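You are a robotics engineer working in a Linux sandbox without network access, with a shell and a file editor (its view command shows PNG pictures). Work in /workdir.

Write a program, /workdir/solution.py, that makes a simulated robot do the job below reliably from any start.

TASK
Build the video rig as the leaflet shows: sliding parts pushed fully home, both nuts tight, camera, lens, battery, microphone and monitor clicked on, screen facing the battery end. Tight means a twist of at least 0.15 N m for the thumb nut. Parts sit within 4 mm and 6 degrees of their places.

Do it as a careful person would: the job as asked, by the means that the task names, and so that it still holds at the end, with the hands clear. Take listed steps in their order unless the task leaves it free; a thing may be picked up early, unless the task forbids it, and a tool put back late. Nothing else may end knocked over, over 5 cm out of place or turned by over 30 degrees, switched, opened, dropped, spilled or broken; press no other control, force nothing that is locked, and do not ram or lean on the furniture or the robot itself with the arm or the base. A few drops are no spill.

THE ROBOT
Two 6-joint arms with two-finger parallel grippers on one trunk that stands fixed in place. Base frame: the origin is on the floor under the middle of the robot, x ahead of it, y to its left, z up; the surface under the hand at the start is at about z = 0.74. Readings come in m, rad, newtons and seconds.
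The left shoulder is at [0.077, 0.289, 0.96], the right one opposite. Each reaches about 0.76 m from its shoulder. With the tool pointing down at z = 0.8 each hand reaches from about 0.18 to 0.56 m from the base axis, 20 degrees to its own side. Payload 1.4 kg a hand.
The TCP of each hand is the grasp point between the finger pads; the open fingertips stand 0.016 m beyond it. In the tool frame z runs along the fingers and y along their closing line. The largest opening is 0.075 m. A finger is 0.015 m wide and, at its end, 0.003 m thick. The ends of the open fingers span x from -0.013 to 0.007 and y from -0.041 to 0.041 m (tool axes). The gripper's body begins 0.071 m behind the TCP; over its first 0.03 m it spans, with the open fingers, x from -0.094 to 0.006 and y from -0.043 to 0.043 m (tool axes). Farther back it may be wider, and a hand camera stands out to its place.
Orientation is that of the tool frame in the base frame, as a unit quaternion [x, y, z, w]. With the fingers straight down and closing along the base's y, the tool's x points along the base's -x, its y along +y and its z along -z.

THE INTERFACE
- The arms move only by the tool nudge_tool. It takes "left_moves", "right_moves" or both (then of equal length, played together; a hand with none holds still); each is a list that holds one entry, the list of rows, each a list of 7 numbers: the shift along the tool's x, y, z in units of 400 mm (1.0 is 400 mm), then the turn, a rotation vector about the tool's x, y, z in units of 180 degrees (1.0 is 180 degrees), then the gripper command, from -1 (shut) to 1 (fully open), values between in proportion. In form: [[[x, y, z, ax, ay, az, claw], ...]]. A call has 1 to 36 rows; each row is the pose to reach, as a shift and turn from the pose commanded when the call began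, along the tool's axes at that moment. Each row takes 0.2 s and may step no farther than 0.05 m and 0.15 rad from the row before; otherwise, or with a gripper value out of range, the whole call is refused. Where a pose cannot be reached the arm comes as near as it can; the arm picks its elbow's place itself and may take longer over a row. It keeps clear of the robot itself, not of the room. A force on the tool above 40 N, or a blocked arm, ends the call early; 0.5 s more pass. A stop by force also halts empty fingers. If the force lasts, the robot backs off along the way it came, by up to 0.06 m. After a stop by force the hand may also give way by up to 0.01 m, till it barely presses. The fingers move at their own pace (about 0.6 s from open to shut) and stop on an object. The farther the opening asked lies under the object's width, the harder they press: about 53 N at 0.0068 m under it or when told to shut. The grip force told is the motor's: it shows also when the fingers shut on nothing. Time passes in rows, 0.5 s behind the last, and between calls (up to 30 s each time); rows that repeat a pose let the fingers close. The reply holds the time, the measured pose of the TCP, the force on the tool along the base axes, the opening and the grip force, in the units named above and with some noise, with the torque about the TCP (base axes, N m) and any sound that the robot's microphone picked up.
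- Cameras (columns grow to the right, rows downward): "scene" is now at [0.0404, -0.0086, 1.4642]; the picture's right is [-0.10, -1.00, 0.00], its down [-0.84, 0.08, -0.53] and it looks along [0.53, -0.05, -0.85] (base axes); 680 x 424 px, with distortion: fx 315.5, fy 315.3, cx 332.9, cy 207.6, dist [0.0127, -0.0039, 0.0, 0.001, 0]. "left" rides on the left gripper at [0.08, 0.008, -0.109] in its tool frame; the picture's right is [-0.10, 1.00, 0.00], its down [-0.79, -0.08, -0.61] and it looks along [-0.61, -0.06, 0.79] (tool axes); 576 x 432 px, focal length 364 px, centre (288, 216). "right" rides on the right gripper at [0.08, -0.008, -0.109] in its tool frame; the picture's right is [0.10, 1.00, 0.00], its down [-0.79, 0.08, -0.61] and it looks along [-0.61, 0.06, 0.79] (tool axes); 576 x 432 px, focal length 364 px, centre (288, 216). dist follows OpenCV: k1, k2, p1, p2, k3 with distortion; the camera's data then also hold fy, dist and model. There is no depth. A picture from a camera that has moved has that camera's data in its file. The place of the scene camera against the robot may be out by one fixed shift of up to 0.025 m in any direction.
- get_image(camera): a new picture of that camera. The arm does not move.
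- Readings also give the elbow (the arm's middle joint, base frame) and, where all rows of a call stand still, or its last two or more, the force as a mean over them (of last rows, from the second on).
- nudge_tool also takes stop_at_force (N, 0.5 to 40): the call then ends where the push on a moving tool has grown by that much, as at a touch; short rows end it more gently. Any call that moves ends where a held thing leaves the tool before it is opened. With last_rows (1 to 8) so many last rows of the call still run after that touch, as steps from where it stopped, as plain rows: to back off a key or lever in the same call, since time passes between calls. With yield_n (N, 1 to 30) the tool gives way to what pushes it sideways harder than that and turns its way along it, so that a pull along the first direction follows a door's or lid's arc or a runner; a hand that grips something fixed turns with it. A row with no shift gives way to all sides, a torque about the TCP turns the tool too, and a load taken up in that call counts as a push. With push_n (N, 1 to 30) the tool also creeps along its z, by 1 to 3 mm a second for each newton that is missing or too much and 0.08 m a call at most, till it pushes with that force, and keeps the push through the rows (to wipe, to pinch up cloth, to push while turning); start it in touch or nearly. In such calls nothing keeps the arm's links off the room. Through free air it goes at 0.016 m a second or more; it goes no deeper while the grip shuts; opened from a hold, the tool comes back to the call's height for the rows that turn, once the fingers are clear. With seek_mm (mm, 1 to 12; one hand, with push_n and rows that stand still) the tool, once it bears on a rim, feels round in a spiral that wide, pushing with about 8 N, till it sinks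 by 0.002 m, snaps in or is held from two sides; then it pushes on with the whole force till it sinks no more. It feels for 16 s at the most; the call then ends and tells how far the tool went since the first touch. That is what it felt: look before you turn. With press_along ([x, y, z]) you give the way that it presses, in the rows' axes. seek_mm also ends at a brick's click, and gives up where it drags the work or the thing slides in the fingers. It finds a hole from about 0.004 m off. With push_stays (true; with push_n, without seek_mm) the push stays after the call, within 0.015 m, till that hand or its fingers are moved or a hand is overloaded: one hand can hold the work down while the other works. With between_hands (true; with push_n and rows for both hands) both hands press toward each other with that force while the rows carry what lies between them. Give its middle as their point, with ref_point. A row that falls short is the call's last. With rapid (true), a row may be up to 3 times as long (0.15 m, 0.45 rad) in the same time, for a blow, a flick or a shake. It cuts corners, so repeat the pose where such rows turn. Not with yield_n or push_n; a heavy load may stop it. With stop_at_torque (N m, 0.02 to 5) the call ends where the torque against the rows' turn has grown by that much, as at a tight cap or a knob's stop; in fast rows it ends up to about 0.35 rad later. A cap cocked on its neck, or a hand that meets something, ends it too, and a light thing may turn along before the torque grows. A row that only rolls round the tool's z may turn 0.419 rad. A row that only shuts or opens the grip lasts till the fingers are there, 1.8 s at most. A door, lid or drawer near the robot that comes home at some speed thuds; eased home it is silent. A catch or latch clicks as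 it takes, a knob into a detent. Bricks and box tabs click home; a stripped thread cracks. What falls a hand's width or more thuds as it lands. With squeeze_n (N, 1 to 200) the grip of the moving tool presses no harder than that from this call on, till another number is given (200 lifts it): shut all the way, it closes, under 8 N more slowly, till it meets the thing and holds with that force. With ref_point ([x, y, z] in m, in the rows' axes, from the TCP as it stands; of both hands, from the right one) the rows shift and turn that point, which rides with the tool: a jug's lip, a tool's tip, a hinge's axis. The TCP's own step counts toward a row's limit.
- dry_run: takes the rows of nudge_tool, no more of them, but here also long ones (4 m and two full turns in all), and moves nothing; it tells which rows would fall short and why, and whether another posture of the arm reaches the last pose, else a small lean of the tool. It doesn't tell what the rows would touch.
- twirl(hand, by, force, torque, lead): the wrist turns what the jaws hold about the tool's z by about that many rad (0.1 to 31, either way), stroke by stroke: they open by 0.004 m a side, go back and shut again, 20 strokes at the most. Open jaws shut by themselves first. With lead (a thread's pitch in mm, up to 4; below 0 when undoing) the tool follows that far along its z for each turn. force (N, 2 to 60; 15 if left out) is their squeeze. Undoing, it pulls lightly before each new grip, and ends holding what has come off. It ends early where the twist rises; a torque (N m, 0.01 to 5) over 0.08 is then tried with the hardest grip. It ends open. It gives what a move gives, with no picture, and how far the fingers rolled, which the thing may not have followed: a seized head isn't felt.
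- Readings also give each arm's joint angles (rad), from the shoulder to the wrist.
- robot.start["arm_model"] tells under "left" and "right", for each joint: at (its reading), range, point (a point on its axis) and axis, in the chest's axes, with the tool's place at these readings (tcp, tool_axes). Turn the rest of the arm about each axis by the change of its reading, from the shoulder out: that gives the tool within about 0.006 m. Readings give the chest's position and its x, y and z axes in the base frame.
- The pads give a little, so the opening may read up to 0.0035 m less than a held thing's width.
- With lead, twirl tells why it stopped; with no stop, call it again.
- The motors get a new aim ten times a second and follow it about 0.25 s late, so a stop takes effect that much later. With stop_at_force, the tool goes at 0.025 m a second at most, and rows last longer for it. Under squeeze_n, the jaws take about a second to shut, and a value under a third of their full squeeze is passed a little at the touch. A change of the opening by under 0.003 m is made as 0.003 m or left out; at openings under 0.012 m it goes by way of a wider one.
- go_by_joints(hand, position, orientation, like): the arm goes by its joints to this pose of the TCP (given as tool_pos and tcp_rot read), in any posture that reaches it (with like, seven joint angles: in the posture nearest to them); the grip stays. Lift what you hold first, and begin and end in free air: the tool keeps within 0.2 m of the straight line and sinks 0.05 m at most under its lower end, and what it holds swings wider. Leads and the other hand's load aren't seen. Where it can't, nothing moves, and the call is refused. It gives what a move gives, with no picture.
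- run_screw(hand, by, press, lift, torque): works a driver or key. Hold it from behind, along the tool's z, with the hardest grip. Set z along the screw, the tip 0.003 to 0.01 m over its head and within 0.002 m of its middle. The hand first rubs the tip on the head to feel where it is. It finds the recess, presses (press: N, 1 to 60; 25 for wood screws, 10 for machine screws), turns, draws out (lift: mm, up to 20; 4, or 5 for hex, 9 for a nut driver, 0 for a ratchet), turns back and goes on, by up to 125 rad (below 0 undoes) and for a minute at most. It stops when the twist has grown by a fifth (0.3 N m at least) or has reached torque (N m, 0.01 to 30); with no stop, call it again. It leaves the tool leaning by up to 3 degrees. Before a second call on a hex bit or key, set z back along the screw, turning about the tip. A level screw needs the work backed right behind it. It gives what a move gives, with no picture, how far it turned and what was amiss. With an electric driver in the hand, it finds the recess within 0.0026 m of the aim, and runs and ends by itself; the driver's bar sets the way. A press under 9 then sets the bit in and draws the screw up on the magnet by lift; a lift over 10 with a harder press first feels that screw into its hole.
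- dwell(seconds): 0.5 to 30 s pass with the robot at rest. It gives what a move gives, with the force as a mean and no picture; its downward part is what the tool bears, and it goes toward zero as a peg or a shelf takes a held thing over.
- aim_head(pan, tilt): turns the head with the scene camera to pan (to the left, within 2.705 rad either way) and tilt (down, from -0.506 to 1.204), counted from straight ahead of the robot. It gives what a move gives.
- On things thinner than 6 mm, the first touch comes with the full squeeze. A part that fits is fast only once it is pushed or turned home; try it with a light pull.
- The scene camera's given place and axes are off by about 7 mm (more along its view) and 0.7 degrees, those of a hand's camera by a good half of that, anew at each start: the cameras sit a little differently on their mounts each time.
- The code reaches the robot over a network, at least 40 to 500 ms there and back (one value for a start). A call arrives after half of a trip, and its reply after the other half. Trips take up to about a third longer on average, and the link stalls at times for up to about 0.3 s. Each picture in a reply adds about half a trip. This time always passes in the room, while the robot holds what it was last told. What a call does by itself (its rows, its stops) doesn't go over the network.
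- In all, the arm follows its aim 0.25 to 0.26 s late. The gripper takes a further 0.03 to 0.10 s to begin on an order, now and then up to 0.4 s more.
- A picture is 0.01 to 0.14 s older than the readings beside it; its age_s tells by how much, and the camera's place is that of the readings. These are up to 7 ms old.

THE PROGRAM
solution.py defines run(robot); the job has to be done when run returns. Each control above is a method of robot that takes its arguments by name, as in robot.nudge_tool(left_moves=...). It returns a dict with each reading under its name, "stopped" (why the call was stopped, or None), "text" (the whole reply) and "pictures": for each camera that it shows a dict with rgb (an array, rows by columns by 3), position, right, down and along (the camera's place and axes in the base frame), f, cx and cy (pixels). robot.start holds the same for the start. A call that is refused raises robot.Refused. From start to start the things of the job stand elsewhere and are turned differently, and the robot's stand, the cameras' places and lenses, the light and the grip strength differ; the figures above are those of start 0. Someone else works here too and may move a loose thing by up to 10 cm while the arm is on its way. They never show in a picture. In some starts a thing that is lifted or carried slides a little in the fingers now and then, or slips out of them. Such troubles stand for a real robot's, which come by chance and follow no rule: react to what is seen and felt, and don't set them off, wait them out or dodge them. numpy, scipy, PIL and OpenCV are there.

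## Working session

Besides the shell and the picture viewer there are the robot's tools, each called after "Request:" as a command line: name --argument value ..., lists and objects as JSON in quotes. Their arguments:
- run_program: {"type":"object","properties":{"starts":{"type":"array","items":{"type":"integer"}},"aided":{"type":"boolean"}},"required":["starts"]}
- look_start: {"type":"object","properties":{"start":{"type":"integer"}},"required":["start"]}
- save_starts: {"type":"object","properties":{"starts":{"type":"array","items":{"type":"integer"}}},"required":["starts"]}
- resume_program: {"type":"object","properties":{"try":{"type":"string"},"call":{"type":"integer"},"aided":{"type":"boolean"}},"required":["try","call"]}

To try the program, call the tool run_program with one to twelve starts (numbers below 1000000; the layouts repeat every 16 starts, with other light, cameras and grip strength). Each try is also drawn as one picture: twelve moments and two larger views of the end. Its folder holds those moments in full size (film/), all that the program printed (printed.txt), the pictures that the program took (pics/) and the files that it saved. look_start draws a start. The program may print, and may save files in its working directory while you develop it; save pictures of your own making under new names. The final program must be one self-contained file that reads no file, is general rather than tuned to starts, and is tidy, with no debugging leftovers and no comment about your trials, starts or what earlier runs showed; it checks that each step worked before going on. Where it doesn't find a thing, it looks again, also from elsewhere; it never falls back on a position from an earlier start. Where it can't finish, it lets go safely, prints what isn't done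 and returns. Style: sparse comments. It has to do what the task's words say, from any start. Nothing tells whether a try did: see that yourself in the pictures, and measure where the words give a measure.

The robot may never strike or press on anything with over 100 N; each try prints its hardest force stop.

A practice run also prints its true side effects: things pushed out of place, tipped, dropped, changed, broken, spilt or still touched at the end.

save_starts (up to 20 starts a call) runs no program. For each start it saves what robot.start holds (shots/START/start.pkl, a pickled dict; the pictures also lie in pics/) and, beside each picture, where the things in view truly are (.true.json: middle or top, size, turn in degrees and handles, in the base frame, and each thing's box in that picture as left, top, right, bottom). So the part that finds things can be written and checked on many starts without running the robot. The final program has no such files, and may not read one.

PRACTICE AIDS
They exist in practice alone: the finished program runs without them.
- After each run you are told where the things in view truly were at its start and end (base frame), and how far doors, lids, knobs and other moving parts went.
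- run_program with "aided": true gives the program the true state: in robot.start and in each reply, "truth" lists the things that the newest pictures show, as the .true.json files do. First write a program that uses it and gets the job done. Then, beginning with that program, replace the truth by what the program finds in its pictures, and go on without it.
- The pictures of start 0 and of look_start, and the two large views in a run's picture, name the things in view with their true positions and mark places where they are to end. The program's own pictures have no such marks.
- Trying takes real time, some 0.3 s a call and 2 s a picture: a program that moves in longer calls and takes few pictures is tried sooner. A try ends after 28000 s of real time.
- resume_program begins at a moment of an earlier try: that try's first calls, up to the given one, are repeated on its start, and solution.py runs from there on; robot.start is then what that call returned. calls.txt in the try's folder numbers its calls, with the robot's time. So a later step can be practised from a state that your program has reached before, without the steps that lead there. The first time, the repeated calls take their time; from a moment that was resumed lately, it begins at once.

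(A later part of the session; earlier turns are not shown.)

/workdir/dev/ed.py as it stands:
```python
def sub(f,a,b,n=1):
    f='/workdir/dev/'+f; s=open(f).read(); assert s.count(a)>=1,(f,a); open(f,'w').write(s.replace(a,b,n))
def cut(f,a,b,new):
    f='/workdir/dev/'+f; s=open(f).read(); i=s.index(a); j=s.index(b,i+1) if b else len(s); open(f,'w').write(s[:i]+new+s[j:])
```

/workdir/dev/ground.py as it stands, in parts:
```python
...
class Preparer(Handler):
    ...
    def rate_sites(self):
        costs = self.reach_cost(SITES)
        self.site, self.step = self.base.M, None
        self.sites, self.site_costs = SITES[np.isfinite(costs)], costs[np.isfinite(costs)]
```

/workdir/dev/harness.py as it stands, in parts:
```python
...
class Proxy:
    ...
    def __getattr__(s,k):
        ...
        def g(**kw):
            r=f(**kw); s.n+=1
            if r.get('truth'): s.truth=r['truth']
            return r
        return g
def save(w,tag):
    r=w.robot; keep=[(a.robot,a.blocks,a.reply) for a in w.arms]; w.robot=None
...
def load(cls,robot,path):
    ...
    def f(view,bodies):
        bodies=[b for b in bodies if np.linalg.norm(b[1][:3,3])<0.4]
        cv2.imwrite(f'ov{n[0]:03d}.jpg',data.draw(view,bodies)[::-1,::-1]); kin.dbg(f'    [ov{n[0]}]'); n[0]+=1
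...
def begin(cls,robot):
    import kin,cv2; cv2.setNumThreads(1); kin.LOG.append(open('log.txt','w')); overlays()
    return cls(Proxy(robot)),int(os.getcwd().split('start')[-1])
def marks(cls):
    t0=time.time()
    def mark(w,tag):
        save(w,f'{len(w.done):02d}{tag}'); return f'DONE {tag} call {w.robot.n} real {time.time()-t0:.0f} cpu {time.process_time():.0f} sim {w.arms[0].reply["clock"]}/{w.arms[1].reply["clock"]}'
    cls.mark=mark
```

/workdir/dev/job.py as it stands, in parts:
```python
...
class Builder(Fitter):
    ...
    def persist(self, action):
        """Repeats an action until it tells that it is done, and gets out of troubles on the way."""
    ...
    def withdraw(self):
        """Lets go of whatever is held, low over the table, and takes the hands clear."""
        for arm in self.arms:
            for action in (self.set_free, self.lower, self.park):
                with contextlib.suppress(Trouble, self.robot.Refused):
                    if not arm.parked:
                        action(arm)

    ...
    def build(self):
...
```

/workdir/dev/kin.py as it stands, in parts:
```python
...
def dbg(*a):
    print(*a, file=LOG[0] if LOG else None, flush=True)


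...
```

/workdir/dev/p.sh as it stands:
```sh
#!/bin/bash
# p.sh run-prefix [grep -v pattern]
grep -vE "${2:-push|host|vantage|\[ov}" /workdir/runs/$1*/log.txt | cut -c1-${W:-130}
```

```bash
cd /workdir/dev; cat build.py job.py models.py
```

```text
from ground import *

FLEX = 0.0003
# Shifts of the aim across the way, and how wide the part is stirred there.
PECKS = np.array([(0, 0, 4), (0, 0, 8), (0, 4, 8), (0, -4, 8), (0, 0, 8), (4, 0, 8), (-4, 0, 8)]) / 1000


def vagueness(view, model, M, others, point):
    """The variances of a model's pose at a point that a view like this would leave."""
    e, info, A = Edges(view, model, M, others, 2, 300), np.linalg.inv(spread(0.003, 0.02)), adjoint(shift(*-point))
    if e.n >= 8:
        J = e.offsets(M)[1] / np.sqrt(1 + 0.4 * np.bincount(e.group)[e.group, None])
        info += J.T @ J
    return np.diag(A @ np.linalg.inv(info) @ A.T)


class Fitter(Preparer):
    """Looks at the rig, and gets a held part into its seat there."""

    def rig(self, *without):
        return rig_model(tuple(step for step in STEPS if step in self.done and step not in without))

    def beside_rig(self, view):
        return self.bodies(*(t for t in self.things if self.base in (t, t.carrier)), view=view)

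    def vantage(self, arm, step, T):
        """A tool pose near T from which the rig shows well past the hand and its load."""
        thing = arm.held
        held, load, found = [(thing.model, inv(arm.mount) @ thing.offset)], skin_balls(thing.model, thing.offset), []
        for move in itertools.product((-0.12, -0.06, 0, 0.06, 0.12), (-0.1, -0.05, 0, 0.05, 0.1), (0.01, 0.05)):
            q, room = arm.solve(shift(*move) @ T)
            if room > 0.02 and self.clearance(arm, q, self.bodies(thing), load=load) > 0.012:
                variances = vagueness(arm.glance, self.rig(), inv(arm.at(q) @ arm.mount) @ self.base.M, held, step.mouth)
                found.append((variances @ [1, 1, 1, 0.01, 0.01, 0.01] + 5e-5 * np.dot(move, move), move))
        return shift(*min(found, default=(0, 0.01 * Z))[1]) @ T

    def overlook(self, thing, step):
        """Takes an empty hand to where it sees well how deep a part sits on the rig."""
        B, point, found = self.base.M, apply(thing.offset, thing.model.centre), []
        for arm in self.arms:
            poses = [pose(rexp(RNG.normal(size=3) * 0.25) @ rz(RNG.uniform(-PI, PI)) @ DOWN, thing.centre)
                     @ shift(*RNG.uniform((-0.07, -0.08, -0.2), (0.07, 0.08, -0.07))) for _ in range(150)]
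            qs, room = arm.solve(poses)
            for q in qs[room > 0.06][:30]:
                if self.clearance(arm, q, self.bodies(), FULL) > 0.022:
                    M = inv(arm.at(q) @ arm.mount) @ B
                    rig, part = (self.rig(step), M), (thing.model, M @ thing.offset)
                    variances = vagueness(arm.bare, *rig, [part], point) + vagueness(arm.bare, *part, [rig], thing.model.centre)
                    found.append((variances[:3] @ np.abs(step.way) * (1 + 0.5 * arm.parked), arm, q))
        if not found:
            raise Trouble(f'no hand can look at the {step.name}')
        _, arm, q = min(found, key=lambda f: f[0])
        dbg('  overlook', arm.side, round(np.sqrt(_) * 1000, 2), len(found))
        arm.opening = 0
        self.travel(arm, arm.at(q), True)
        return arm

    def see_rig(self, view, model, parts=()):
        """The rig's match in this view, or None. The parts are on the rig, but not in its model."""
        M = inv(view.pose) @ self.base.M
        others, matches = [(t.model, M @ t.offset) for t in parts] + self.beside_rig(view), []
        for slide, spin in ((0.003, 0.025), (0.012, 0.1)):
            matches.append(Match(view, model, M, doubt(view, model, M, slide, spin), others))
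            if matches[-1].score > 0.45:
                break
        match = max(matches, key=lambda m: m.score - 0.08 * matches.index(m))
        dbg('  rig', f'{match.score:.2f} {match.colours:.2f}', match.n, twist_between(M, match.M) * 1000, len(matches)); parts or shot(view, [(model, match.M)] + others)
        if match.score < 0.28 or match.colours < 0.5:
            return None
        if np.trace(match.cov[3:, 3:]) < 0.015 ** 2:
            self.lay(self.base, match.place)
            self.base.carrier.add(match)
            adjust(self.arms, self.spots)
            self.site = self.base.M
        return match

    def see_host(self, view, step, B):
        """The rig's pose as the part that takes the new one shows it, given that it is close to B."""
        host, rest = (rig_model(tuple(s for s in self.done if (s.name == step.host) == k), (step.host == 'base') == k)
                      for k in (True, False))
        M, A = inv(view.pose) @ B, adjoint(shift(*step.mouth))
        others = [(rest, M)] * bool(rest) + self.beside_rig(view)
        fit = Fit(view, host, M, A @ spread(0.001, 0.004) @ A.T, others)
        dbg('  host', f'{fit.score:.2f}', fit.n, twist_between(M @ shift(*step.mouth), fit.M @ shift(*step.mouth)) * 1000); shot(view, [(host, fit.M)] + others)
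        return view.pose @ fit.M

    def see_fitted(self, arm, thing, step):
        """Measures how deep a part sits on the rig. Returns the rig's pose as this hand sees it, or None."""
        view, model = arm.view(), self.rig(step)
        rig = self.see_rig(view, model, [thing])
        M = rig.M if rig else inv(view.pose) @ self.base.M
        A, way = adjoint(inv(thing.offset)), np.r_[step.way, 0, 0, 0] * (0.01 if step.depth > 0.03 else 0.005)
        cov = A @ (rig.cov if rig else doubt(view, model, M, 0.003, 0.02)) @ A.T + spread(0.0004, 0.008) + np.outer(way, way)
        part = Match(view, thing.model, M @ thing.offset, cov, [(model, M)] + self.beside_rig(view))
        twist = twist_between(M @ thing.offset, part.M)
        depth = self.depth(thing, step, self.base.M) + np.linalg.norm(way) * way @ np.linalg.solve(cov, twist)
        dbg('  fitted', step.name, f'{part.score:.2f} {part.colours:.2f} {part.shown:.2f} depth {depth * 1000:.1f} of {step.depth * 1000}', twist * 1000); shot(view, [(model, M), (thing.model, part.M)])
        if part.score * part.colours < 0.25:
            return None
        thing.ride(self.base, step.at(min(depth, step.depth + 0.002)))
        return part.place @ inv(thing.offset)

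    def depth(self, thing, step, B):
        """How far the part's leading point is past the mouth of its seat."""
        return (apply(inv(B) @ thing.M, step.lead) - step.mouth) @ step.way

    def poise(self, arm, step, B, aside=np.zeros(3), within=0.0007):
        offset = arm.held.offset
        arm.settle(B @ shift(*aside) @ step.at(-0.005) @ inv(offset), within, apply(offset, step.lead))

    def push(self, arm, thing, step, B, depth, force, aside=np.zeros(3), rows=4, wiggle=0.5, stir=0.0):
        """Aims the part at a depth with a force on top, stirs it so wide, and tells how deep it is then."""
        M, lead = B @ shift(*aside) @ step.at(depth) @ shift(*step.lead), thing.offset @ shift(*step.lead)
        axes, poses = np.array([Y, np.cross(step.way, Y), step.way]), []
        for k, p in enumerate(spiral(stir)):
            rock = np.linalg.norm(p) * np.array([2.5 * np.sin(1.7 * k), 2.5 * np.cos(1.7 * k), 5 * np.sin(1.25 * k)])
            poses.append(M @ pose(rexp(rock @ axes), p @ axes) @ inv(lead))
        arm.lean(M @ inv(lead), force * B[:3, :3] @ step.way, lead[:3, 3], rows, wiggle, poses)
        dbg('  push', round(depth * 1000, 1), force, (apply(inv(B) @ thing.M, step.lead) - step.mouth) * 1000, rlog((inv(B) @ thing.M)[:3, :3]) * 1000, arm.force @ B[:3, :3])
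        return self.depth(thing, step, B) - FLEX * force

    def peck(self, arm, step, B, aside, stir):
        """Brings the part up to the mouth of its seat, pushes lightly, and tells how deep it gets."""
        arm.slide(B @ shift(*aside) @ step.at(0.002) @ inv(arm.held.offset), shake=True)
        if stir:
            self.push(arm, arm.held, step, B, 0.002, 2, aside, 3, stir=stir)
        return self.push(arm, arm.held, step, B, 0.005, 3, aside, 6)

    def threads(self, arm, step, B):
        """Gives the nut a first turn, and tells whether it withstands a light pull then."""
        thing, B = arm.held, B @ shift(*(apply(inv(B) @ arm.held.M, step.lead) - step.mouth) * [1, 1, 0])
        arm.slide(B @ step.at(0.005) @ step.twist @ inv(thing.offset), 0.028)
        thing.offset = thing.offset @ inv(step.twist)
        before = self.push(arm, thing, step, B, 0.002, 1)
        if before - self.push(arm, thing, step, B, before - 0.002, -3) < 0.003:
            return True
        thing.offset = thing.offset @ step.twist
        arm.slide(B @ step.at(-0.005) @ inv(thing.offset), 0.028)
        return False

    def enter(self, arm, step, anchor):
        thing = arm.held
        sight = unit(step.mouth - (step.at(0) @ inv(thing.offset) @ arm.mount)[:3, 3])
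        hand = placed(step.at(0) @ inv(thing.offset), hand_shape(arm.side, round(1000 * arm.width)))
        side = max(pm(unit(np.cross(step.way, sight))),
                   key=lambda s: body_distance(hand, [(self.rig(), shift(*-0.007 * s))]))
        rim = (X * np.sign(side[0] + 1e-9) if step.name == 'filter' else side) * 0.007
        for attempt, (u, v, stir) in enumerate(PECKS):
            if attempt % 4 == 0:
                self.poise(arm, step, anchor, rim, 0.002)
                view = arm.view()
                self.check_hold(arm, view)
                B = self.see_host(view, step, anchor)
                # A touch on the rim tells how far the picture misjudges the distance.
                likely, error = 3 * sight * (sight @ step.way) + step.way, self.peck(arm, step, B, rim, 0)
                B = B @ shift(*likely * np.clip(error, -0.004, 0.003) / (likely @ step.way))
                B = B @ shift(*step.way * min(error + 0.004, 0))
                self.push(arm, thing, step, B, -0.005, 0, rim, 3, 0)
            aside = u * side + v * np.cross(step.way, side)
            self.poise(arm, step, B, aside)
            depth = self.peck(arm, step, B, aside, stir)
            if 0.0008 < depth < step.caught:
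                depth = self.push(arm, thing, step, B, 0.005, 6, rows=2, stir=0.004)
            if depth > step.caught and (step.name != 'nut' or self.threads(arm, step, B)):
                return B
            self.push(arm, thing, step, B, -0.005, 0, aside, 3, 0)
        raise Trouble(f'the {step.name} does not go on')

    def drive(self, arm, thing, step, B, depth):
        """Slides the part on to this depth, harder and with some rocking where it lags. Tells how deep it gets."""
        reached, force, stuck = self.depth(thing, step, B), 2, False
        while reached < depth - 0.002 and force <= min(step.force, 12):
            aim, before = min(reached + 0.02, depth), reached
            reached = self.push(arm, thing, step, B, aim, force, rows=int((aim - reached) / 0.003) + 2,
                                stir=0.003 * (stuck and reached < depth - 0.005))
            stuck = reached < before + 0.003
            force += 2 * (stuck or reached < aim - 0.008)
        return reached

    def bring(self, arm, step):
        thing = arm.held
        thing.offset, arm.seat, arm.origin = (M @ inv(arm.grasp.turn) for M in (thing.offset, arm.seat, arm.origin))
        self.travel(arm, self.vantage(arm, step, self.base.M @ step.at(-0.012) @ inv(thing.offset)), True)
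        view = arm.view()
        self.check_hold(arm, view)
        rig = self.see_rig(view, self.rig())
        if not rig:
            raise Missing(self.base)
        hand = placed(step.at(step.held) @ inv(thing.offset), hand_shape(arm.side, round(1000 * arm.width)))
        if body_distance(hand, [(self.rig(), np.eye(4))]) < -0.0015:
            raise Trouble(f'the {step.name} has slid in the fingers')
        B = self.see_host(view, step, rig.place)
        self.travel(arm, B @ step.at(-0.012) @ inv(thing.offset))
        return B
from build import *

PITCH, ROLL = 0.001, 0.14


def longest_stroke(arm, M, G):
    """The longest run of tool poses, a row apart, that turn a nut at M clockwise."""
    poses = np.array([M @ pose(rz(-ROLL * k)) @ G for k in range(65)])
    room = np.minimum(np.minimum(arm.solve(poses)[1], arm.solve(shift(z=0.03) @ poses)[1] + 0.05), 0.3)
    for count, least in [(n, 0.13) for n in range(19, 5, -1)] + [(6, 0.05)]:
        runs = np.lib.stride_tricks.sliding_window_view(room, count).min(1)
        if runs.max() > least:
            return poses[runs.argmax():][:count]
    return poses[:0]


class Builder(Fitter):
    """Takes the leaflet's steps."""

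    def release(self, arm, thing, step, B, opening):
        depth = min(self.depth(thing, step, B), step.depth)
        with contextlib.suppress(Trouble):
            self.push(arm, thing, step, B, depth - 0.008 * (not opening), 0)
        thing.ride(self.base, step.at(depth))
        self.let_go(arm, opening)
        arm.slide(self.away(arm, arm.tool, -arm.tool[:3, 2]), 0.01)

    @contextlib.contextmanager
    def braced(self, arm):
        """Holds the base down with the other hand's fingertips."""
        other, brace = self.other(arm), self.brace_for(arm, arm.q, self.base.M)
        if not brace:
            yield
            return
        arm.busy, other.opening = True, 0
        try:
            self.travel(other, self.base.M @ brace.G @ shift(z=-0.05), True)
            rig = self.see_rig(other.view(), self.rig())
            B = rig.place if rig else self.base.M
            other.slide(B @ brace.G @ shift(z=-0.045))
            other.settle(B @ brace.G @ shift(z=-0.004), 0.002)
            other.lean(B @ brace.G, -4 * Z, 0.016 * Z)
            other.lean(other.tool, -18 * Z - 8 * B[:3, 0], 0.016 * Z, 6)
            dbg('  brace', twist_between(B @ brace.G, other.tool) * 1000, other.force @ B[:3, :3])
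            yield
        finally:
            with contextlib.suppress(Trouble):
                arm.lean(arm.goal, 0 * Z, 0 * Z)
                if not other.parked:
                    other.lean(other.goal, 0 * Z, 0 * Z)
                    other.slide(self.away(other, other.tool, -other.tool[:3, 2]), 0.01)
                    self.park(other)
            arm.busy = False

    def click(self, arm, thing, step, B):
        """Pushes ever harder until the part clicks. Where no click is heard, a light pull tells whether it holds."""
        with self.braced(arm) if step.way is X and not arm.clicked else contextlib.nullcontext():
            for force in range(7, step.force + 1, 3):
                depth = self.push(arm, thing, step, B, step.depth, force, rows=2, wiggle=0.3)
                if arm.clicked:
                    thing.fast = True
                    return
        thing.fast = depth - self.push(arm, thing, step, B, step.depth, -3, rows=8) < 0.004

    def screw(self, arm, thing, step, B, grasp):
        """Runs the nut down in strokes with a light grip, until it withstands a firm twist."""
        depth = self.depth(thing, step, self.base.M)
        stroke = longest_stroke(arm, B @ thing.offset, grasp.G)
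        k = np.argmin([gap(T, arm.goal)[1] for T in stroke] or [0])
        if not len(stroke):
            raise Trouble('the nut is out of reach')
        arm.settle(stroke[k])
        try:
            for _ in range(int(70 / ROLL / len(stroke))):
                arm.follow(stroke[k::-1], True)
                arm.correct(0.002)
                arm.grip(0, squeeze_n=20)
                if abs(arm.width - grasp.width) > 0.005:
                    raise Trouble('the grip on the nut failed')
                arm.follow([*stroke[1:], stroke[-1]])
                twist, k = arm.twist, len(stroke) - 1
                dbg('  stroke', len(stroke), round(depth * 1000, 1), round(arm.width * 1000, 1), round(twist, 2), twist_between(arm.goal, arm.tool) * 1000, arm.reply[arm.side + '_moment'])
                if twist > 0.17 or depth > step.depth + 0.001:
                    thing.fast = self.tighten(arm)
                    if thing.fast:
                        break
                arm.grip(grasp.opening)
                sink = PITCH * k * ROLL / (2 * PI)
                stroke, depth = shift(z=-sink * (depth < step.depth)) @ stroke, depth + sink
        finally:
            thing.ride(self.base, step.at(min(depth, step.depth)))
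            self.let_go(arm, grasp.opening)
        arm.slide(self.away(arm, arm.tool, Z), 0.01)

    def tighten(self, arm):
        """Twists the nut firmly with the hardest grip, and tells whether it withstands that."""
        arm.grip(0, squeeze_n=200)
        for _ in range(3):
            arm.lean(arm.tool, np.r_[0, 0, 0, -0.5 * Z], 0 * Z, 3, 0.4)
            dbg('  tighten', round(arm.twist, 2), twist_between(arm.goal, arm.tool) * 1000, arm.reply[arm.side + '_moment'], round(arm.width * 1000, 1))
        return arm.twist > 0.35

    def push_on(self, thing, step):
        """Brings a part that is on the rig the rest of its way."""
        B, options = self.base.M, []
        for arm, g in itertools.product(self.arms, ONWARD.get(step.name) or GRASPS[step.name]):
            if g.turn is None:
                continue
            G, cost = g.turn @ g.G, g.cost + thing.failed.count((arm, g))
            if step.name == 'nut':
                stroke = longest_stroke(arm, thing.M, G)
                G, cost = (inv(thing.M) @ stroke[0], cost + 40 / len(stroke)) if len(stroke) else (G, np.inf)
            T = np.array([shift(z=0.03) @ thing.M, thing.M, B @ step.place]) @ G
            qs, room = arm.solve(T)
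            if room.min() > 0 and min(self.clearance(arm, q, self.bodies(thing), g.width + 0.006) for q in qs) > 0.0005:
                options.append((cost + strain(arm, T[1:]).max() + 0.1 * np.abs(qs[0] - arm.q).sum(), arm, g, G))
        cost, arm, g, G = min(options, key=lambda o: o[0], default=[np.inf] * 4)
        if not np.isfinite(cost):
            raise Trouble(f'the {step.name} is out of reach')
        dbg('push on', step.name, arm.side, g.width, round(cost, 1))
        thing.failed.append((arm, g))
        arm.opening, G = g.opening, shift(*-0.008 * step.way * (not g.width)) @ G
        self.travel(arm, self.away(arm, thing.M @ G, -(thing.M @ G)[:3, 2]), True)
        B = self.see_fitted(arm, thing, step)
        if B is None:
            self.shortfall(thing, step)
            raise Trouble(f'the {step.name} does not show')
        if step.name == 'nut':
            self.screw(arm, thing, step, B, g)
            return arm
        arm.settle(B @ thing.offset @ G)
        arm.grip(0)
        arm.clicked = False
        thing.ride(arm, inv(arm.tool) @ B @ thing.offset if g.width else inv(g.G))
        try:
            self.drive(arm, thing, step, B, step.depth)
            self.click(arm, thing, step, B) if step.clicks else self.push(arm, thing, step, B, step.depth, step.force)
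        finally:
            self.release(arm, thing, step, B, g.opening)
        return arm

    def fit(self, arm):
        """Puts the held part on the rig, as far as this grasp allows."""
        thing, step, arm.clicked = arm.held, self.step, False
        B, safe = self.bring(arm, step), min(0.5 * step.held, 0.03) - 0.002
        try:
            B = self.enter(arm, step, B)
            if step.name != 'nut' and self.drive(arm, thing, step, B, step.held) < safe:
                raise Trouble(f'the {step.name} jams')
        except Trouble:
            if not arm.clicked:
                depth = max(self.depth(thing, step, B), 0)
                self.push(arm, thing, step, B, -0.012, -2, rows=int(depth / 0.003) + 6)
                raise
        try:
            if step.clicks:
                self.click(arm, thing, step, B)
            elif step.held == step.depth:
                self.push(arm, thing, step, B, step.depth, step.force)
        finally:
            self.release(arm, thing, step, B, arm.grasp.opening)

    def shortfall(self, thing, step, arm=None):
        """How far a part on the rig is from home, seen by this hand or else from a better place."""
        for attempt in range(3):
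            if self.see_fitted(arm if arm and not attempt else self.overlook(thing, step), thing, step) is not None:
                return step.depth - self.depth(thing, step, self.base.M)
        if not self.see_rig(self.overlook(thing, step).view(), self.rig(step)):
            raise Missing(self.base)
        self.done.pop(step, None)
        self.lay(thing, thing.M)
        thing.fast = False
        raise Missing(thing)

    def advance(self):
        """Does what comes next for the present step, and tells whether the step is done then."""
        step, things = self.step, self.all(self.step.name)
        thing = next((t for t in things if t.carrier is self.base and t not in self.done.values()), None)
        if thing:
            arm = self.push_on(thing, step)
        else:
            keep_out = outline(lanes(self.site, STEPS[STEPS.index(step):]))
            leg = min((self.plan(t, step, keep_out) for t in things if t.lying), key=lambda leg: leg.cost)
            arm, thing = leg.arm, leg.thing
            if not arm:
                thing.astray = True
                raise Trouble(f'there is no way to take the {thing.name}')
            self.carry_out(leg, self.fit)
            if leg.place is not None or step.held < step.depth:
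                return False
        if self.shortfall(thing, step, arm) > 0.0025 and self.shortfall(thing, step) > 0.003:
            raise Trouble(f'the {step.name} is not home')
        if (step.clicks or step.name == 'nut') and not thing.fast:
            raise Trouble(f'the {step.name} is not fast')
        thing.ride(self.base, step.place)
        self.done[step] = thing
        return True

    def review(self):
        """Looks whether a sliding part has come back out, and takes its step again if so."""
        for step, thing in list(self.done.items()):
            if step.way is X and not step.clicks:
                if all(self.shortfall(thing, step) > 0.002 for _ in range(2)):
                    del self.done[step]
                    break
                thing.ride(self.base, step.place)
        return True

    def persist(self, action):
        """Repeats an action until it tells that it is done, and gets out of troubles on the way."""
        troubles, caught = 0, False
        for _ in range(50):
            try:
                for arm in self.arms:
                    if caught and not arm.parked:
                        self.set_free(arm)
                caught = False
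                for thing in self.things:
                    if thing.astray:
                        self.search(thing)
                if action():
                    return
            except (Trouble, self.robot.Refused) as trouble:
                dbg('TROUBLE', trouble)
                troubles, caught = troubles + 1, True
                if troubles > 7:
                    raise
        raise Trouble('it takes too many tries')

    def withdraw(self):
        """Lets go of whatever is held, low over the table, and takes the hands clear."""
        for arm in self.arms:
            for action in (self.set_free, self.lower, self.park):
                with contextlib.suppress(Trouble, self.robot.Refused):
                    if not arm.parked:
                        action(arm)

    def lower(self, arm):
        if arm.held:
            low = np.vstack([skin_balls(arm.held.model, arm.held.M), arm.balls(arm.q)])
            with contextlib.suppress(Trouble):
                arm.slide(shift(z=-min(table_distance(low), body_distance(low, self.bodies(arm.held), 0.3))) @ arm.tool)
            self.lay(arm.held, arm.held.M)
            self.let_go(arm, arm.grasp.opening)
            arm.slide(self.away(arm, arm.tool, Z))

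    def build(self):
        self.survey()
        dbg(self.mark('survey'))
        self.rate_sites()
        self.persist(self.make_room)
        dbg(self.mark('room'))
        reviews = 0
        while len(self.done) < len(STEPS):
            self.step = next(step for step in STEPS if step not in self.done)
            again = any(step in self.done for step in STEPS[STEPS.index(self.step):])
            self.persist(self.advance)
            if (again or self.step.name in ('focus', 'filter', 'monitor')) and reviews < 10:
                self.persist(self.review)
                reviews += 1
            dbg(self.mark(self.step.name))


def run(robot):
    builder = Builder(robot)
    try:
        builder.build()
    except (Trouble, robot.Refused) as trouble:
        print(f'Stopped: {trouble}. Not done:', ', '.join(step.name for step in STEPS if step not in builder.done))
    builder.withdraw()
from shapes import *

SHAPES = {
    'base': [box(pm(82.5), pm(65), (0, 13.5), 'dark', 3), box((-77.5, 63.5), pm(43), (13.5, 46), 'black'),
             cyl(2, (46, 53.5), (-57.5, 0), 5.8, 'steel', 0.8), cyl(2, (46, 53.5), (-7.5, 0), 5.8, 'steel', 0.8),
             box((37.7, 48.3), pm(14.3), (46, 58), 'brass', 1.5), *rod_holes(-77.5, -1, 31.1)],
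    'rod': [cyl(0, pm(100), (0, 0), 15, 'steel', 1)],
    'focus': [box(pm(12.4), pm(43), (-13, 13.4), 'red'), box(pm(12.2), (-56.4, -43.7), (-2, 42), 'red'),
              cyl(1, (-59.6, -56.4), (0, 22.2), 46, 'white'), cyl(1, (-72, -59.6), (0, 22.2), 35, 'black', 1.5),
              cyl(0, pm(4), (-37.3, 44.3), 24.5, 'black'),
              *rod_holes(-12.4, -1, 0, 'dark red'), *rod_holes(12.4, 1, 0, 'dark red')],
    'matte': [box(pm(16), pm(43), (-13, 16.5), 'black'), box((-24, 4), pm(52), (16.5, 96), 'dark'),
              box((4, 16), pm(48), (16.5, 96), 'dark'), decal(2, 96, 1, (8.6, 0), (9, 82.5), 'hole'),
              decal(0, 16, 1, (0, 55), 38.5, 'open'), decal(0, -24, -1, (0, 56.2), (99, 75), 'black'),
              *rod_holes(-16, -1, 0), *rod_holes(16, 1, 0)],
    'filter': [box(pm(3.5), pm(40), (0, 79), 'blue'), box(pm(3.6), pm(16), (79, 101), 'blue', 1.2),
               decal(0, 3.5, 1, (0, 39.5), (64, 62), 'tint'), decal(0, -3.5, -1, (0, 39.5), (64, 62), 'tint')],
    'plate': [box((-48, 86), pm(22), (0, 8.7), 'white'), box((-86, -48), pm(22), (0, 8.7), 'yellow'),
              box((-78, -58), pm(4.1), (8.7, 17.5), 'yellow', 1), box((62, 74), pm(6), (8.7, 17.5), 'black', 1),
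              decal(2, 8.7, 1, (-25, 0), 7.3, 'hole'), decal(2, 8.7, 1, (25, 0), 7.3, 'hole')],
    'camera': [box(pm(45), pm(29), (0, 9.6), 'black'), box(pm(45), pm(29), (9.6, 70), 'grey', 3),
               cyl(2, (70, 87.5), (-25, 0), 5.7, 'steel', 0.5), cyl(2, (70, 87.5), (25, 0), 5.7, 'steel', 0.5),
               decal(0, -45, -1, (0, 40), 50, 'white'), decal(0, -45.1, -1, (0, 40), 22.5, 'grey'),
               decal(2, 0, -1, (-25, 0), 6.6, 'hole'), decal(2, 0, -1, (25, 0), 6.6, 'hole')],
    'lens': [cyl(0, (-73, -68), (0, 0), 47.5, 'black'), cyl(0, (-68, -64.5), (0, 0), 48, 'white'),
             cyl(0, (-64.5, 0), (0, 0), 48.4, 'black', 3), cyl(0, (0, 10), (0, 0), 21.5, 'steel', 1),
             decal(0, -73, -1, (0, 0), 40, 'glass')],
    'battery': [box(pm(16), pm(28), (0, 60), 'orange', 2.5), decal(1, 28, 1, (0, 41.4), (19.5, 23.3), 'black'),
                decal(1, -28, -1, (0, 41.4), (19.5, 23.3), 'black'), decal(2, 0, -1, (0, 0), (11, 29), 'dark red')],
    'nut': [cyl(2, (5, 16), (0, 0), 22, 'red'), cyl(2, (0, 5), (0, 0), 14, 'dark red'),
            decal(2, 16, 1, (0, 0), 6.1, 'hole')],
    'mic': [box(pm(15), pm(15), (0, 14), 'dark', 1.5), box(pm(8), pm(5.5), (14, 28), 'dark'),
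            cyl(0, (-3.2, 42.3), (0, 36.3), 19.8, 'steel'), cyl(0, (-60.7, -3.2), (0, 36.3), 28.8, 'yellow', 3),
            decal(2, 0, -1, (0, 0), (20.7, 8.7), 'hole')],
    'monitor': [box(pm(15), pm(15), (0, 14), 'dark', 1.5), box(pm(8), pm(42), (14, 68), 'dark', 1.5),
                decal(0, 8, 1, (0, 41), (76, 46), 'screen'), decal(2, 0, -1, (0, 0), (12.6, 12.6), 'hole')],
    'rod rest': [box(pm(60), pm(45), (0, 11.6), 'wood'),
                 *(box((x - 6, x + 6), (y - 2, y + 2), (11.6, 16.6), 'wood') for x in pm(45) for y in pm(15) + pm(35))],
    'lens rest': [box(pm(30), pm(30), (0, 4), 'wood'), box(pm(30), (17, 23), (4, 13), 'wood'),
                  box(pm(30), (-23, -17), (4, 13), 'wood')],
    'filter rest': [box(pm(25), pm(35), (0, 4.3), 'wood'), box((4.3, 14), pm(35), (4.3, 29.7), 'wood'),
                    box((-14, -4.3), pm(35), (4.3, 29.7), 'wood')],
}
# What lies on each rest to begin with, and where on it, in mm.
CRADLED = {'rod rest': [('rod', (0, 25, 19.1)), ('rod', (0, -25, 19.1))], 'lens rest': [('lens', (35.5, 0, 30))],
           'filter rest': [('filter', (0, 0, 4.4))]}
for rest, parts in CRADLED.items():
    SHAPES['full ' + rest] = sum((at(SHAPES[name], *place) for name, place in parts), SHAPES[rest])
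```

```bash
cd /workdir/dev; python - <<'E'
from ed import *
sub('harness.py',"            if r.get('truth'): s.truth=r['truth']\n","""            if r.get('truth'):
                s.truth=r['truth']
                with open('truth.pkl','ab') as f_: pickle.dump((s.n,r['truth']),f_)
""")
open('harness.py','a').write('''def go(cls,robot,path=None):
    import job,kin
    marks(cls)
    w=load(cls,robot,path) if path else begin(cls,robot)[0]
    kin.STAMP.append(lambda: w.robot.n if w.robot else 0)
    try:
        try: w.build() if not path else w.carry_on()
        except (job.Trouble,robot.Refused) as e: kin.dbg('STOPPED',e); print('Stopped',e)
        w.withdraw()
    except Exception: kin.dbg('CRASH',traceback.format_exc()); print('CRASH'); save(w,'crash')
''')
E
grep -n "dbg\|LOG\|SHOTS" kin.py; sed -n '/^def dbg/,/^def shot/p' kin.py; cat data.py | head -30
```

```text
5:LOG = []
8:def dbg(*a):
9:    print(*a, file=LOG[0] if LOG else None, flush=True)
12:SHOTS = []
16:    if SHOTS: SHOTS[0](view, bodies)
def dbg(*a):
    print(*a, file=LOG[0] if LOG else None, flush=True)


SHOTS = []


def shot(view, bodies):
import sys; sys.path.insert(0,'/workdir/dev')
import pickle
from hand import *
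from explore import truths,CAM
NAMES={'rig base':'base','support rod':'rod','focus unit':'focus','matte box':'matte','filter frame':'filter','top plate':'plate','box camera':'camera','camera lens':'lens','rig battery':'battery','thumb nut':'nut','camera microphone':'mic','camera monitor':'monitor','rod rest':'rod rest','lens rest':'lens rest','filter rest':'filter rest'}
def campose(p): return pose(Rot.from_matrix(np.array([p['right'],p['down'],p['along']]).T).as_matrix(),p['position'])
def true_pose(t):
    n=NAMES[t['name']]; y=np.radians(t['yaw']); k=np.radians(t['tilt']); R=rz(y)
    if t['tilt']>45:
        if n in('camera','mic'): R=R@rx(k)
        if n=='rod': R=rz(y-PI/2)
        if n=='lens': R=rz(y+PI/2)
        if n=='battery': R=R@ry(k)
        if n=='monitor': R=R@ry(k)@rz(PI)
    return n,pose(R,np.array(t['centre'])-R@MODELS[n].centre)
import functools
@functools.cache
def mount(s,side):
    d=pickle.load(open(f'/workdir/shots/{s}/start.pkl','rb'))
    return find_mount(side,[(View(d['pictures'][side]),0.075)],CAM[side])
@functools.cache
def open_block(s,side):
    d=pickle.load(open(f'/workdir/shots/{s}/start.pkl','rb'))
    return hand_depth(d['pictures'][side],side,0.075,mount(s,side))
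def draw(view,bodies,sc=2,crop=None,gamma=0.55,others=True):
    im=cv2.resize((255*(view.rgb[...,::-1]/255)**gamma).astype(np.uint8),None,fx=sc,fy=sc,interpolation=cv2.INTER_CUBIC)
    pts=[]
    for k,(m,M) in enumerate(bodies):
        e=Edges(view,m,M,[b for j,b in enumerate(bodies) if j!=k] if others else [],5)
        if e.n<8: continue
```

```bash
cd /workdir/dev; python - <<'E'
from ed import *
sub('kin.py',"LOG = []\n","LOG = []\nSTAMP = []\n")
sub('kin.py',"    print(*a, file=","    print(*(f() for f in STAMP), *a, file=")
sub('job.py',"""        dbg(self.mark('survey'))
        self.rate_sites()
        self.persist(self.make_room)
        dbg(self.mark('room'))
""","""        dbg(self.mark('survey'))
        self.carry_on()

    def carry_on(self):
        if not self.done:
            self.rate_sites()
            self.persist(self.make_room)
        dbg(self.mark('room'))
""")
E
cat > /workdir/solution.py <<'E'
import sys; sys.path.insert(0,'/workdir/dev')
from harness import *
from job import *
def run(robot): go(Builder,robot)
E
export OMP_NUM_THREADS=1 OPENBLAS_NUM_THREADS=1; cd /workdir; python -c "import solution"; python -m pyflakes --version
```

```text
python3.13: No module named pyflakes
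```

Request:
run_program --starts '[10,12,8,9]' --aided true

```text
start 10: the program ran to its end; ended at 1811 s after 750 calls; force stops 0; side effects: none; picture: runs/036_start10/film.png
truly, at the start (base frame, m): rig base middle [0.377, -0.079, 0.769], turned 19.0 degrees; support rod middle [0.355, 0.291, 0.759], turned -179.0 degrees; support rod middle [0.405, 0.291, 0.759], turned -179.0 degrees; focus unit middle [0.592, 0.191, 0.774], turned -177.0 degrees; matte box middle [0.509, 0.29, 0.794], turned 5.0 degrees; filter frame middle [0.437, 0.467, 0.795], turned -76.0 degrees; top plate middle [0.311, -0.283, 0.749], turned 68.0 degrees; box camera middle [0.5, -0.244, 0.769], turned 96.0 degrees; camera lens middle [0.392, 0.119, 0.77], turned 175.0 degrees; rig battery middle [0.577, -0.388, 0.756], turned 61.0 degrees; thumb nut middle [0.58, 0.069, 0.748], turned 98.0 degrees; thumb nut middle [0.596, 0.016, 0.748], turned 120.0 degrees; camera microphone middle [0.59, -0.157, 0.755], turned -94.0 degrees; camera monitor middle [0.341, -0.475, 0.752], turned 138.0 degrees; rod rest middle [0.38, 0.291, 0.749], turned -89.0 degrees; filter rest middle [0.437, 0.467, 0.755], turned -76.0 degrees
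truly, at the end (base frame, m): rig base middle [0.401, -0.103, 0.769], turned -48.0 degrees; support rod middle [0.347, 0.001, 0.771], turned -50.0 degrees; support rod middle [0.303, -0.039, 0.771], turned -52.0 degrees; focus unit middle [0.329, -0.045, 0.792], turned -48.0 degrees; matte box middle [0.509, 0.29, 0.794], turned 5.0 degrees; filter frame middle [0.437, 0.467, 0.795], turned -76.0 degrees; top plate middle [0.311, -0.283, 0.749], turned 68.0 degrees; box camera middle [0.379, -0.079, 0.831], turned -48.0 degrees; rig battery middle [0.577, -0.388, 0.756], turned 61.0 degrees; camera microphone middle [0.59, -0.157, 0.755], turned -94.0 degrees; camera monitor middle [0.341, -0.475, 0.752], turned 138.0 degrees; filter rest middle [0.437, 0.467, 0.755], turned -76.0 degrees; rod rest middle [0.379, 0.291, 0.749], turned -89.0 degrees
Stopped there is no way to take the lens

start 12: the program ran to its end; ended at 1517 s after 807 calls; force stops 0; side effects: none; picture: runs/036_start12/film.png
truly, at the start (base frame, m): rig base middle [0.492, -0.105, 0.769], turned -45.0 degrees; support rod middle [0.25, 0.216, 0.759], turned -174.0 degrees; support rod middle [0.3, 0.221, 0.759], turned -174.0 degrees; focus unit middle [0.435, 0.246, 0.774], turned -144.0 degrees; matte box middle [0.418, 0.092, 0.794], turned 165.0 degrees; filter frame middle [0.47, 0.384, 0.795], turned -66.0 degrees; top plate middle [0.52, -0.282, 0.749], turned 8.0 degrees; box camera middle [0.357, -0.334, 0.769], turned 99.0 degrees; camera lens middle [0.291, -0.031, 0.77], turned 154.0 degrees; rig battery middle [0.323, -0.477, 0.756], turned 174.0 degrees; thumb nut middle [0.25, -0.173, 0.748], turned -13.0 degrees; thumb nut middle [0.41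, -0.448, 0.748], turned -156.0 degrees; camera microphone middle [0.538, -0.534, 0.755], turned 44.0 degrees; camera monitor middle [0.49, -0.385, 0.752], turned -111.0 degrees; filter rest middle [0.47, 0.384, 0.755], turned -66.0 degrees; rod rest middle [0.275, 0.218, 0.749], turned -84.0 degrees
truly, at the end (base frame, m): rig base middle [0.42, -0.087, 0.769], turned -102.0 degrees; support rod middle [0.25, 0.216, 0.759], turned -174.0 degrees; support rod middle [0.3, 0.221, 0.759], turned -174.0 degrees; focus unit middle [0.341, 0.443, 0.774], turned 0.0 degrees; matte box middle [0.532, 0.293, 0.794], turned 158.0 degrees; filter frame middle [0.47, 0.384, 0.795], turned -66.0 degrees; top plate middle [0.52, -0.282, 0.749], turned 8.0 degrees; box camera middle [0.357, -0.334, 0.769], turned 99.0 degrees; camera lens middle [0.488, 0.478, 0.764], turned -90.0 degrees; rig battery middle [0.323, -0.477, 0.756], turned 174.0 degrees; thumb nut middle [0.25, -0.173, 0.748], turned -13.0 degrees; thumb nut middle [0.41, -0.448, 0.748], turned -156.0 degrees; camera microphone middle [0.538, -0.534, 0.755], turned 44.0 degrees; camera monitor middle [0.49, -0.385, 0.752], turned -111.0 degrees; rod rest middle [0.275, 0.218, 0.749], turned -84.0 degrees; filter rest middle [0.47, 0.384, 0.755], turned -66.0 degrees
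Stopped it takes too many tries

start 8: the program ran to its end; ended at 2204 s after 850 calls; force stops 0; side effects: wj prime on the floor; picture: runs/036_start8/film.png
truly, at the start (base frame, m): rig base middle [0.452, 0.09, 0.769], turned 0.0 degrees; support rod middle [0.252, 0.33, 0.759], turned -173.0 degrees; support rod middle [0.302, 0.336, 0.759], turned -173.0 degrees; focus unit middle [0.421, -0.07, 0.774], turned 110.0 degrees; matte box middle [0.384, 0.302, 0.794], turned -156.0 degrees; filter frame middle [0.52, 0.449, 0.795], turned -88.0 degrees; top plate middle [0.413, -0.281, 0.749], turned -108.0 degrees; box camera middle [0.567, -0.247, 0.769], turned 165.0 degrees; camera lens middle [0.316, 0.04, 0.77], turned -167.0 degrees; rig battery middle [0.299, -0.186, 0.756], turned -150.0 degrees; thumb nut middle [0.338, 0.169, 0.748], turned 118.0 degrees; thumb nut middle [0.257, 0.155, 0.748], turned 108.0 degrees; camera microphone middle [0.557, -0.093, 0.755], turned -68.0 degrees; camera monitor middle [0.349, -0.489, 0.752], turned -109.0 degrees; lens rest middle [0.317, 0.044, 0.746], turned -76.0 degrees; rod rest middle [0.277, 0.333, 0.749], turned -83.0 degrees
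truly, at the end (base frame, m): rig base middle [0.44, 0.104, 0.769], turned 36.0 degrees; support rod middle [0.367, 0.013, 0.771], turned 41.0 degrees; support rod middle [0.331, 0.061, 0.771], turned 44.0 degrees; focus unit middle [0.375, 0.038, 0.792], turned 36.0 degrees; matte box middle [0.384, 0.302, 0.794], turned -156.0 degrees; filter frame middle [0.52, 0.449, 0.795], turned -88.0 degrees; top plate middle [0.413, -0.281, 0.749], turned -108.0 degrees; box camera middle [0.414, 0.085, 0.831], turned 36.0 degrees; rig battery middle [0.299, -0.186, 0.756], turned -150.0 degrees; thumb nut middle [0.338, 0.169, 0.748], turned 118.0 degrees; thumb nut middle [0.257, 0.155, 0.748], turned 108.0 degrees; camera microphone middle [0.557, -0.093, 0.755], turned -68.0 degrees; camera monitor middle [0.349, -0.489, 0.752], turned -109.0 degrees; rod rest middle [0.278, 0.333, 0.749], turned -83.0 degrees; filter rest middle [0.52, 0.449, 0.755], turned -88.0 degrees
Stopped the lens is nowhere to be seen

start 9: the program ran to its end; ended at 1540 s after 698 calls; force stops 0; side effects: none; picture: runs/036_start9/film.png
truly, at the start (base frame, m): rig base middle [0.409, -0.037, 0.769], turned -111.0 degrees; support rod middle [0.309, 0.387, 0.759], turned -160.0 degrees; support rod middle [0.356, 0.404, 0.759], turned -160.0 degrees; focus unit middle [0.492, 0.134, 0.774], turned 129.0 degrees; matte box middle [0.699, 0.367, 0.794], turned -152.0 degrees; filter frame middle [0.453, 0.334, 0.795], turned -80.0 degrees; top plate middle [0.501, -0.251, 0.749], turned 178.0 degrees; box camera middle [0.274, -0.262, 0.769], turned 60.0 degrees; camera lens middle [0.365, 0.131, 0.77], turned 173.0 degrees; rig battery middle [0.516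, -0.419, 0.756], turned -120.0 degrees; thumb nut middle [0.358, 0.239, 0.748], turned 160.0 degrees; thumb nut middle [0.586, -0.191, 0.748], turned 83.0 degrees; camera microphone middle [0.578, -0.041, 0.755], turned -100.0 degrees; camera monitor middle [0.408, -0.374, 0.752], turned 21.0 degrees; rod rest middle [0.332, 0.395, 0.749], turned -70.0 degrees; filter rest middle [0.453, 0.334, 0.755], turned -80.0 degrees
truly, at the end (base frame, m): rig base middle [0.401, -0.08, 0.769], turned -120.0 degrees; support rod middle [0.483, 0.002, 0.771], turned -116.0 degrees; support rod middle [0.431, 0.032, 0.771], turned -123.0 degrees; focus unit middle [0.434, 0.005, 0.792], turned -120.0 degrees; matte box middle [0.699, 0.367, 0.794], turned -152.0 degrees; filter frame middle [0.453, 0.334, 0.795], turned -80.0 degrees; top plate middle [0.501, -0.251, 0.749], turned 178.0 degrees; box camera middle [0.417, -0.052, 0.831], turned -120.0 degrees; camera lens middle [0.456, 0.015, 0.827], turned 150.0 degrees; rig battery middle [0.516, -0.419, 0.756], turned -120.0 degrees; thumb nut middle [0.358, 0.239, 0.748], turned 160.0 degrees; thumb nut middle [0.586, -0.191, 0.748], turned 83.0 degrees; camera microphone middle [0.578, -0.041, 0.755], turned -100.0 degrees; camera monitor middle [0.408, -0.374, 0.752], turned 21.0 degrees; rod rest middle [0.331, 0.394, 0.749], turned -71.0 degrees; filter rest middle [0.453, 0.334, 0.755], turned -80.0 degrees
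Stopped the matte is not where it was
```

```bash
cd /workdir; W=120 dev/p.sh 036_start10 'push |host|vantage|\[ov|weight|hold|rig |  drag' | head -120
```

```text
0 [ck 00survey call 38]
38 DONE survey call 38 real 190 cpu 52 sim 44.8/80.1
38 site 8.1 inf [377. -77.  19.] [400. -80. -50.] []
42   see base 0.76 0.95 [-0.2  0.3  3.7  8.   0.3  4.4] []
45   grip base 12.0 10.6 [-0.5  0.5  0.6]
56   see base 0.75 0.95 [-0.2  0.2  3.5  4.6  6.6  6. ] []
56 site 7.7 inf [381. -86.  -1.] [400. -80. -50.] []
59   see base 0.75 0.95 [-0.7  1.3  2.8  5.   4.2  0.8] []
61   see base 0.76 0.95 [-0.6  1.5  2.4  6.5  3.7  0.4] []
64   grip base 12.0 10.6 [0.4 0.4 1.3]
75   see base 0.74 0.95 [0.3 0.6 2.4 2.5 7.3 6.6] []
75 site 7.2 inf [383. -92. -23.] [ 400. -100.  -50.] []
78   see base 0.74 0.95 [-1.4  1.2  1.8  4.   5.8  1.5] []
80   see base 0.74 0.95 [-1.4  0.5  1.8  2.7  3.9 -0.6] []
83   grip base 11.8 10.6 [-0.2  0.6 -1. ]
94   see base 0.76 0.95 [-0.3  0.8  0.9 -4.3  3.3  8.6] []
94 site 6.7 inf [ 391. -103.  -48.] [ 400. -100.  -50.] []
97   see base 0.75 0.94 [-0.8  0.4  1.   0.   4.   2.5] []
100   grip base 12.0 10.6 [0.4 0.6 1.2]
107   see base 0.75 0.95 [-1.  -1.3  1.4 -0.6  5.2  8.5] []
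107 site 6.0 6.0 [ 400. -101.  -48.] [ 400. -101.  -48.] []
0 [ck 00room call 107]
107 DONE room call 107 real 378 cpu 59 sim 44.8/220.7
107 rod left 0.0 False 0
111   see rod 0.48 0.58 [ 2.8 -3.6  0.5 -2.3 -4.3 -1.1] []
114   grip rod 13.7 15.0 [0.4 1.1 0.4]
155   fitted rod 0.61 0.82 0.69 depth 44.4 of 65.0 [ 0.   0.2 -0.1 -0.5 -2.3 -1.2]
165   fitted rod 0.56 0.80 0.55 depth 65.0 of 65.0 [ 0.   0.1 -0.  -0.2 -0.8 -0.9]
0 [ck 01rod call 165]
165 DONE rod call 165 real 599 cpu 61 sim 363.3/226.3
165 rod left 0.0 False 0
168   see rod 0.47 0.57 [ 3.3 -1.9  0.2 -0.3 -1.6 11.6] []
172   grip rod 13.7 15.0 [ 0.5 -0.5  1. ]
213   fitted rod 0.51 0.82 0.64 depth 51.2 of 65.0 [-0.   0.1 -0.  -0.3 -2.  -3.5]
222   fitted rod 0.55 0.88 0.58 depth 65.0 of 65.0 [ 0.  -0.   0.  -0.1 -1.3 -1.5]
0 [ck 02rod call 222]
222 DONE rod call 222 real 822 cpu 63 sim 501.6/226.3
222 focus left 1.3 [529.5 116.6 753. ] 7
225   see focus 0.58 1.00 [-6.8 -3.1 -0.6 -0.9  9.5 -1.2] []
227   see focus 0.61 1.00 [-8.  -3.   0.6 -3.3 10.6  0.5] []
227 TROUBLE the left arm cannot reach
227 focus left 1.6 [529.5 116.6 753. ] 38
231   see focus 0.38 1.00 [ 0.1  2.1  1.3 -1.3 -1.1 -2.8] []
231 TROUBLE the nut is not where it was
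238   found nut [602.6  18.7 748. ] was [598.1  17.1 748. ] [0. 0. 1.]
238 focus left 1.7 [529.5 116.6 753. ] 38
244   see focus 0.51 1.00 [ 1.2  1.   1.2 -0.5 -0.1 -2.6] []
246   see focus 0.49 1.00 [ 1.3  1.1  0.6 -0.2  0.2 -4. ] []
248   see focus 0.57 1.00 [ 1.5  1.3 -0.   1.3 -3.9 -1.9] []
254   grip focus 25.0 24.8 [-2.   0.5 -1.6]
261   down [ 2.2  0.1 -1.  -2.  -8.8 -0.6]
265   see focus 0.62 0.97 [-2.9 -6.  -0.2  0.2 -9.2 -3.7] []
265 focus left 0.0 False 0
268   see focus 0.63 1.00 [  3.7   6.5  -1.3  -5.5 -10.   -2. ] []
270   see focus 0.75 0.90 [ 2.4  4.1 -1.4 -2.5 -6.8 -0.9] []
274   grip focus 24.7 24.8 [ 0.7  0.7 -1. ]
302   fitted focus 0.68 0.82 0.91 depth 115.3 of 135.0 [ -0.4   0.3  -0.8  -2.8 -14.4  -6.5]
312   fitted focus 0.66 0.83 0.77 depth 134.1 of 135.0 [ -0.9   0.5  -0.6   1.  -13.7  -2.7]
312   overlook left 0.4 52
314   fitted rod 0.67 0.80 0.62 depth 65.4 of 65.0 [ 0.4  0.1 -0.  -0.1 -2.1 -3.7]
314   overlook left 0.43 44
316   fitted rod 0.62 0.82 0.61 depth 64.1 of 65.0 [-0.9 -0.7  0.4 -0.1  2.6  0.9]
316   overlook left 0.26 49
318   fitted focus 0.68 0.81 1.00 depth 134.8 of 135.0 [-0.2 -0.1 -0.9 -0.8  4.4 -3.2]
0 [ck 03focus call 318]
318 DONE focus call 318 real 1185 cpu 73 sim 730.9/559.9
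318 camera right 3.9 [ 500.4 -321.7  785. ] 45
324   see camera 0.37 1.00 [ 0.   0.6 -6.2  4.1 -4.7  5.4] [-0.077]
326   see camera 0.33 1.00 [-1.1  0.9 -4.1  8.4 -2.   6.8] [-0.058]
328   see camera 0.33 1.00 [-0.1  0.5 -2.7  5.9  0.5  5.9] [-0.077]
334   grip camera 70.6 70.0 [-1.8 -2.5 -0.8]
336   SLIP [ 6.7  0.9 -6.7 11.5  3.5 10. ]
342   down [ 0.5  3.  -0.7  6.2 -8.4 26.6]
346   see camera 0.54 1.00 [ 0.8  2.6 -0.5 28.1 -4.2  5.9] [-0.22]
346 camera right 1.5 [ 445.1 -364.9  740. ] 45
349   see camera 0.52 1.00 [-1.8 -3.6 -1.4 -0.9  4.4  1.1] [-0.022]
353   grip camera 57.8 58.0 [1.2 0.4 0.2]
360   down [-2.4  3.1 -1.2  1.3 16.3  6. ]
364   see camera 0.64 1.00 [ -0.6  -0.8  -1.  -11.    2.9  13.7] [-0.017]
364 camera right 0.0 False 0
368   see camera 0.68 1.00 [ 3.3 -0.5  0.3 -9.2 -4.   0.2] [-0.044]
373   grip camera 57.8 58.0 [ 0.2 -0.3  0. ]
399 TEXT heard: snap 4
404   fitted camera 0.62 0.88 1.00 depth 5.8 of 7.5 [ 0.5  0.2  1.7  4.3 17.9 -1.9]
0 [ck 04camera call 404]
404 DONE camera call 404 real 1464 cpu 79 sim 740.3/932.5
404 lens left 0.0 False 0
408   see lens 0.64 1.00 [-0.6 -2.9  0.9 -2.2 -6.2  9.6] [-0.068]
411   grip lens 46.8 48.4 [-0.2 -0.6 -0.8]
456   brace [  1.    3.5   2.3 -11.2   6.6  -3.2] [ 7.8  0.3 16.4]
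461 TEXT  row 1 (row 1: the arm would meet the other arm; short by 0.004 m and 0.017 rad) 4
462 TEXT  row 1 (row 1: the arm would meet the other arm; short by 0.004 m and 0.017 rad) 4
463 TEXT  row 1 (row 1: the arm would meet the other arm; short by 0.004 m and 0.017 rad) 4
464 TEXT  row 1 (row 1: the arm would meet the other arm; short by 0.004 m and 0.017 rad) 4
465 TEXT  row 1 (row 1: the arm would meet the other arm; short by 0.004 m and 0.017 rad) 4
466 TEXT  row 1 (row 1: the arm would meet the other arm; short by 0.004 m and 0.017 rad) 4
467 TEXT  row 1 (row 1: the arm would meet the other arm; short by 0.005 m and 0.017 rad) 4
474 TEXT  row 2 (row 2: the arm would meet the robot's body; short by 0.023 m and 0.087 rad) 3
475 TEXT heard: thud 1
476 TROUBLE the left arm stopped in row 3 (left hand): the arm was blocked (arm near the robot's body); the commanded po
480   fitted lens 0.18 0.18 1.00 depth -67.2 of 10.0 [ 4.4  0.  -0.  -0.1 -5.5  6.8]
480   overlook left 0.3 37
482   fitted lens 0.05 0.06 0.80 depth -70.4 of 10.0 [ 1.1 -0.2 -0.1  0.   0.1 -1.5]
482   overlook left 0.26 39
485   fitted lens 0.12 0.62 0.71 depth -76.5 of 10.0 [-5.  -1.   0.9  1.4 -9.1 -4.2]
485   overlook left 0.31 38
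487   fitted lens 0.04 0.34 1.00 depth -73.6 of 10.0 [-2.1 -0.7  0.6  0.6 11.7  8.7]
487   overlook left 0.24 37
489 TROUBLE the lens is not where it was
497   not found lens [274.6  40.5 770. ] was [274.6  40.5 770. ] [0. 0. 1.]
533   not found lens [274.6  40.5 770. ] was [274.6  40.5 770. ] [0. 0. 1.]
539   not found lens [274.6  40.5 770. ] was [274.6  40.5 770. ] [0. 0. 1.]
575   not found lens [274.6  40.5 770. ] was [274.6  40.5 770. ] [0. 0. 1.]
575 TROUBLE the lens is nowhere to be seen
576 TROUBLE there is no way to take the lens
583   not found lens [274.6  40.5 770. ] was [274.6  40.5 770. ] [0. 0. 1.]
619   not found lens [274.6  40.5 770. ] was [274.6  40.5 770. ] [0. 0. 1.]
626   not found lens [274.6  40.5 770. ] was [274.6  40.5 770. ] [0. 0. 1.]
661   not found lens [274.6  40.5 770. ] was [274.6  40.5 770. ] [0. 0. 1.]
661 TROUBLE the lens is nowhere to be seen
```

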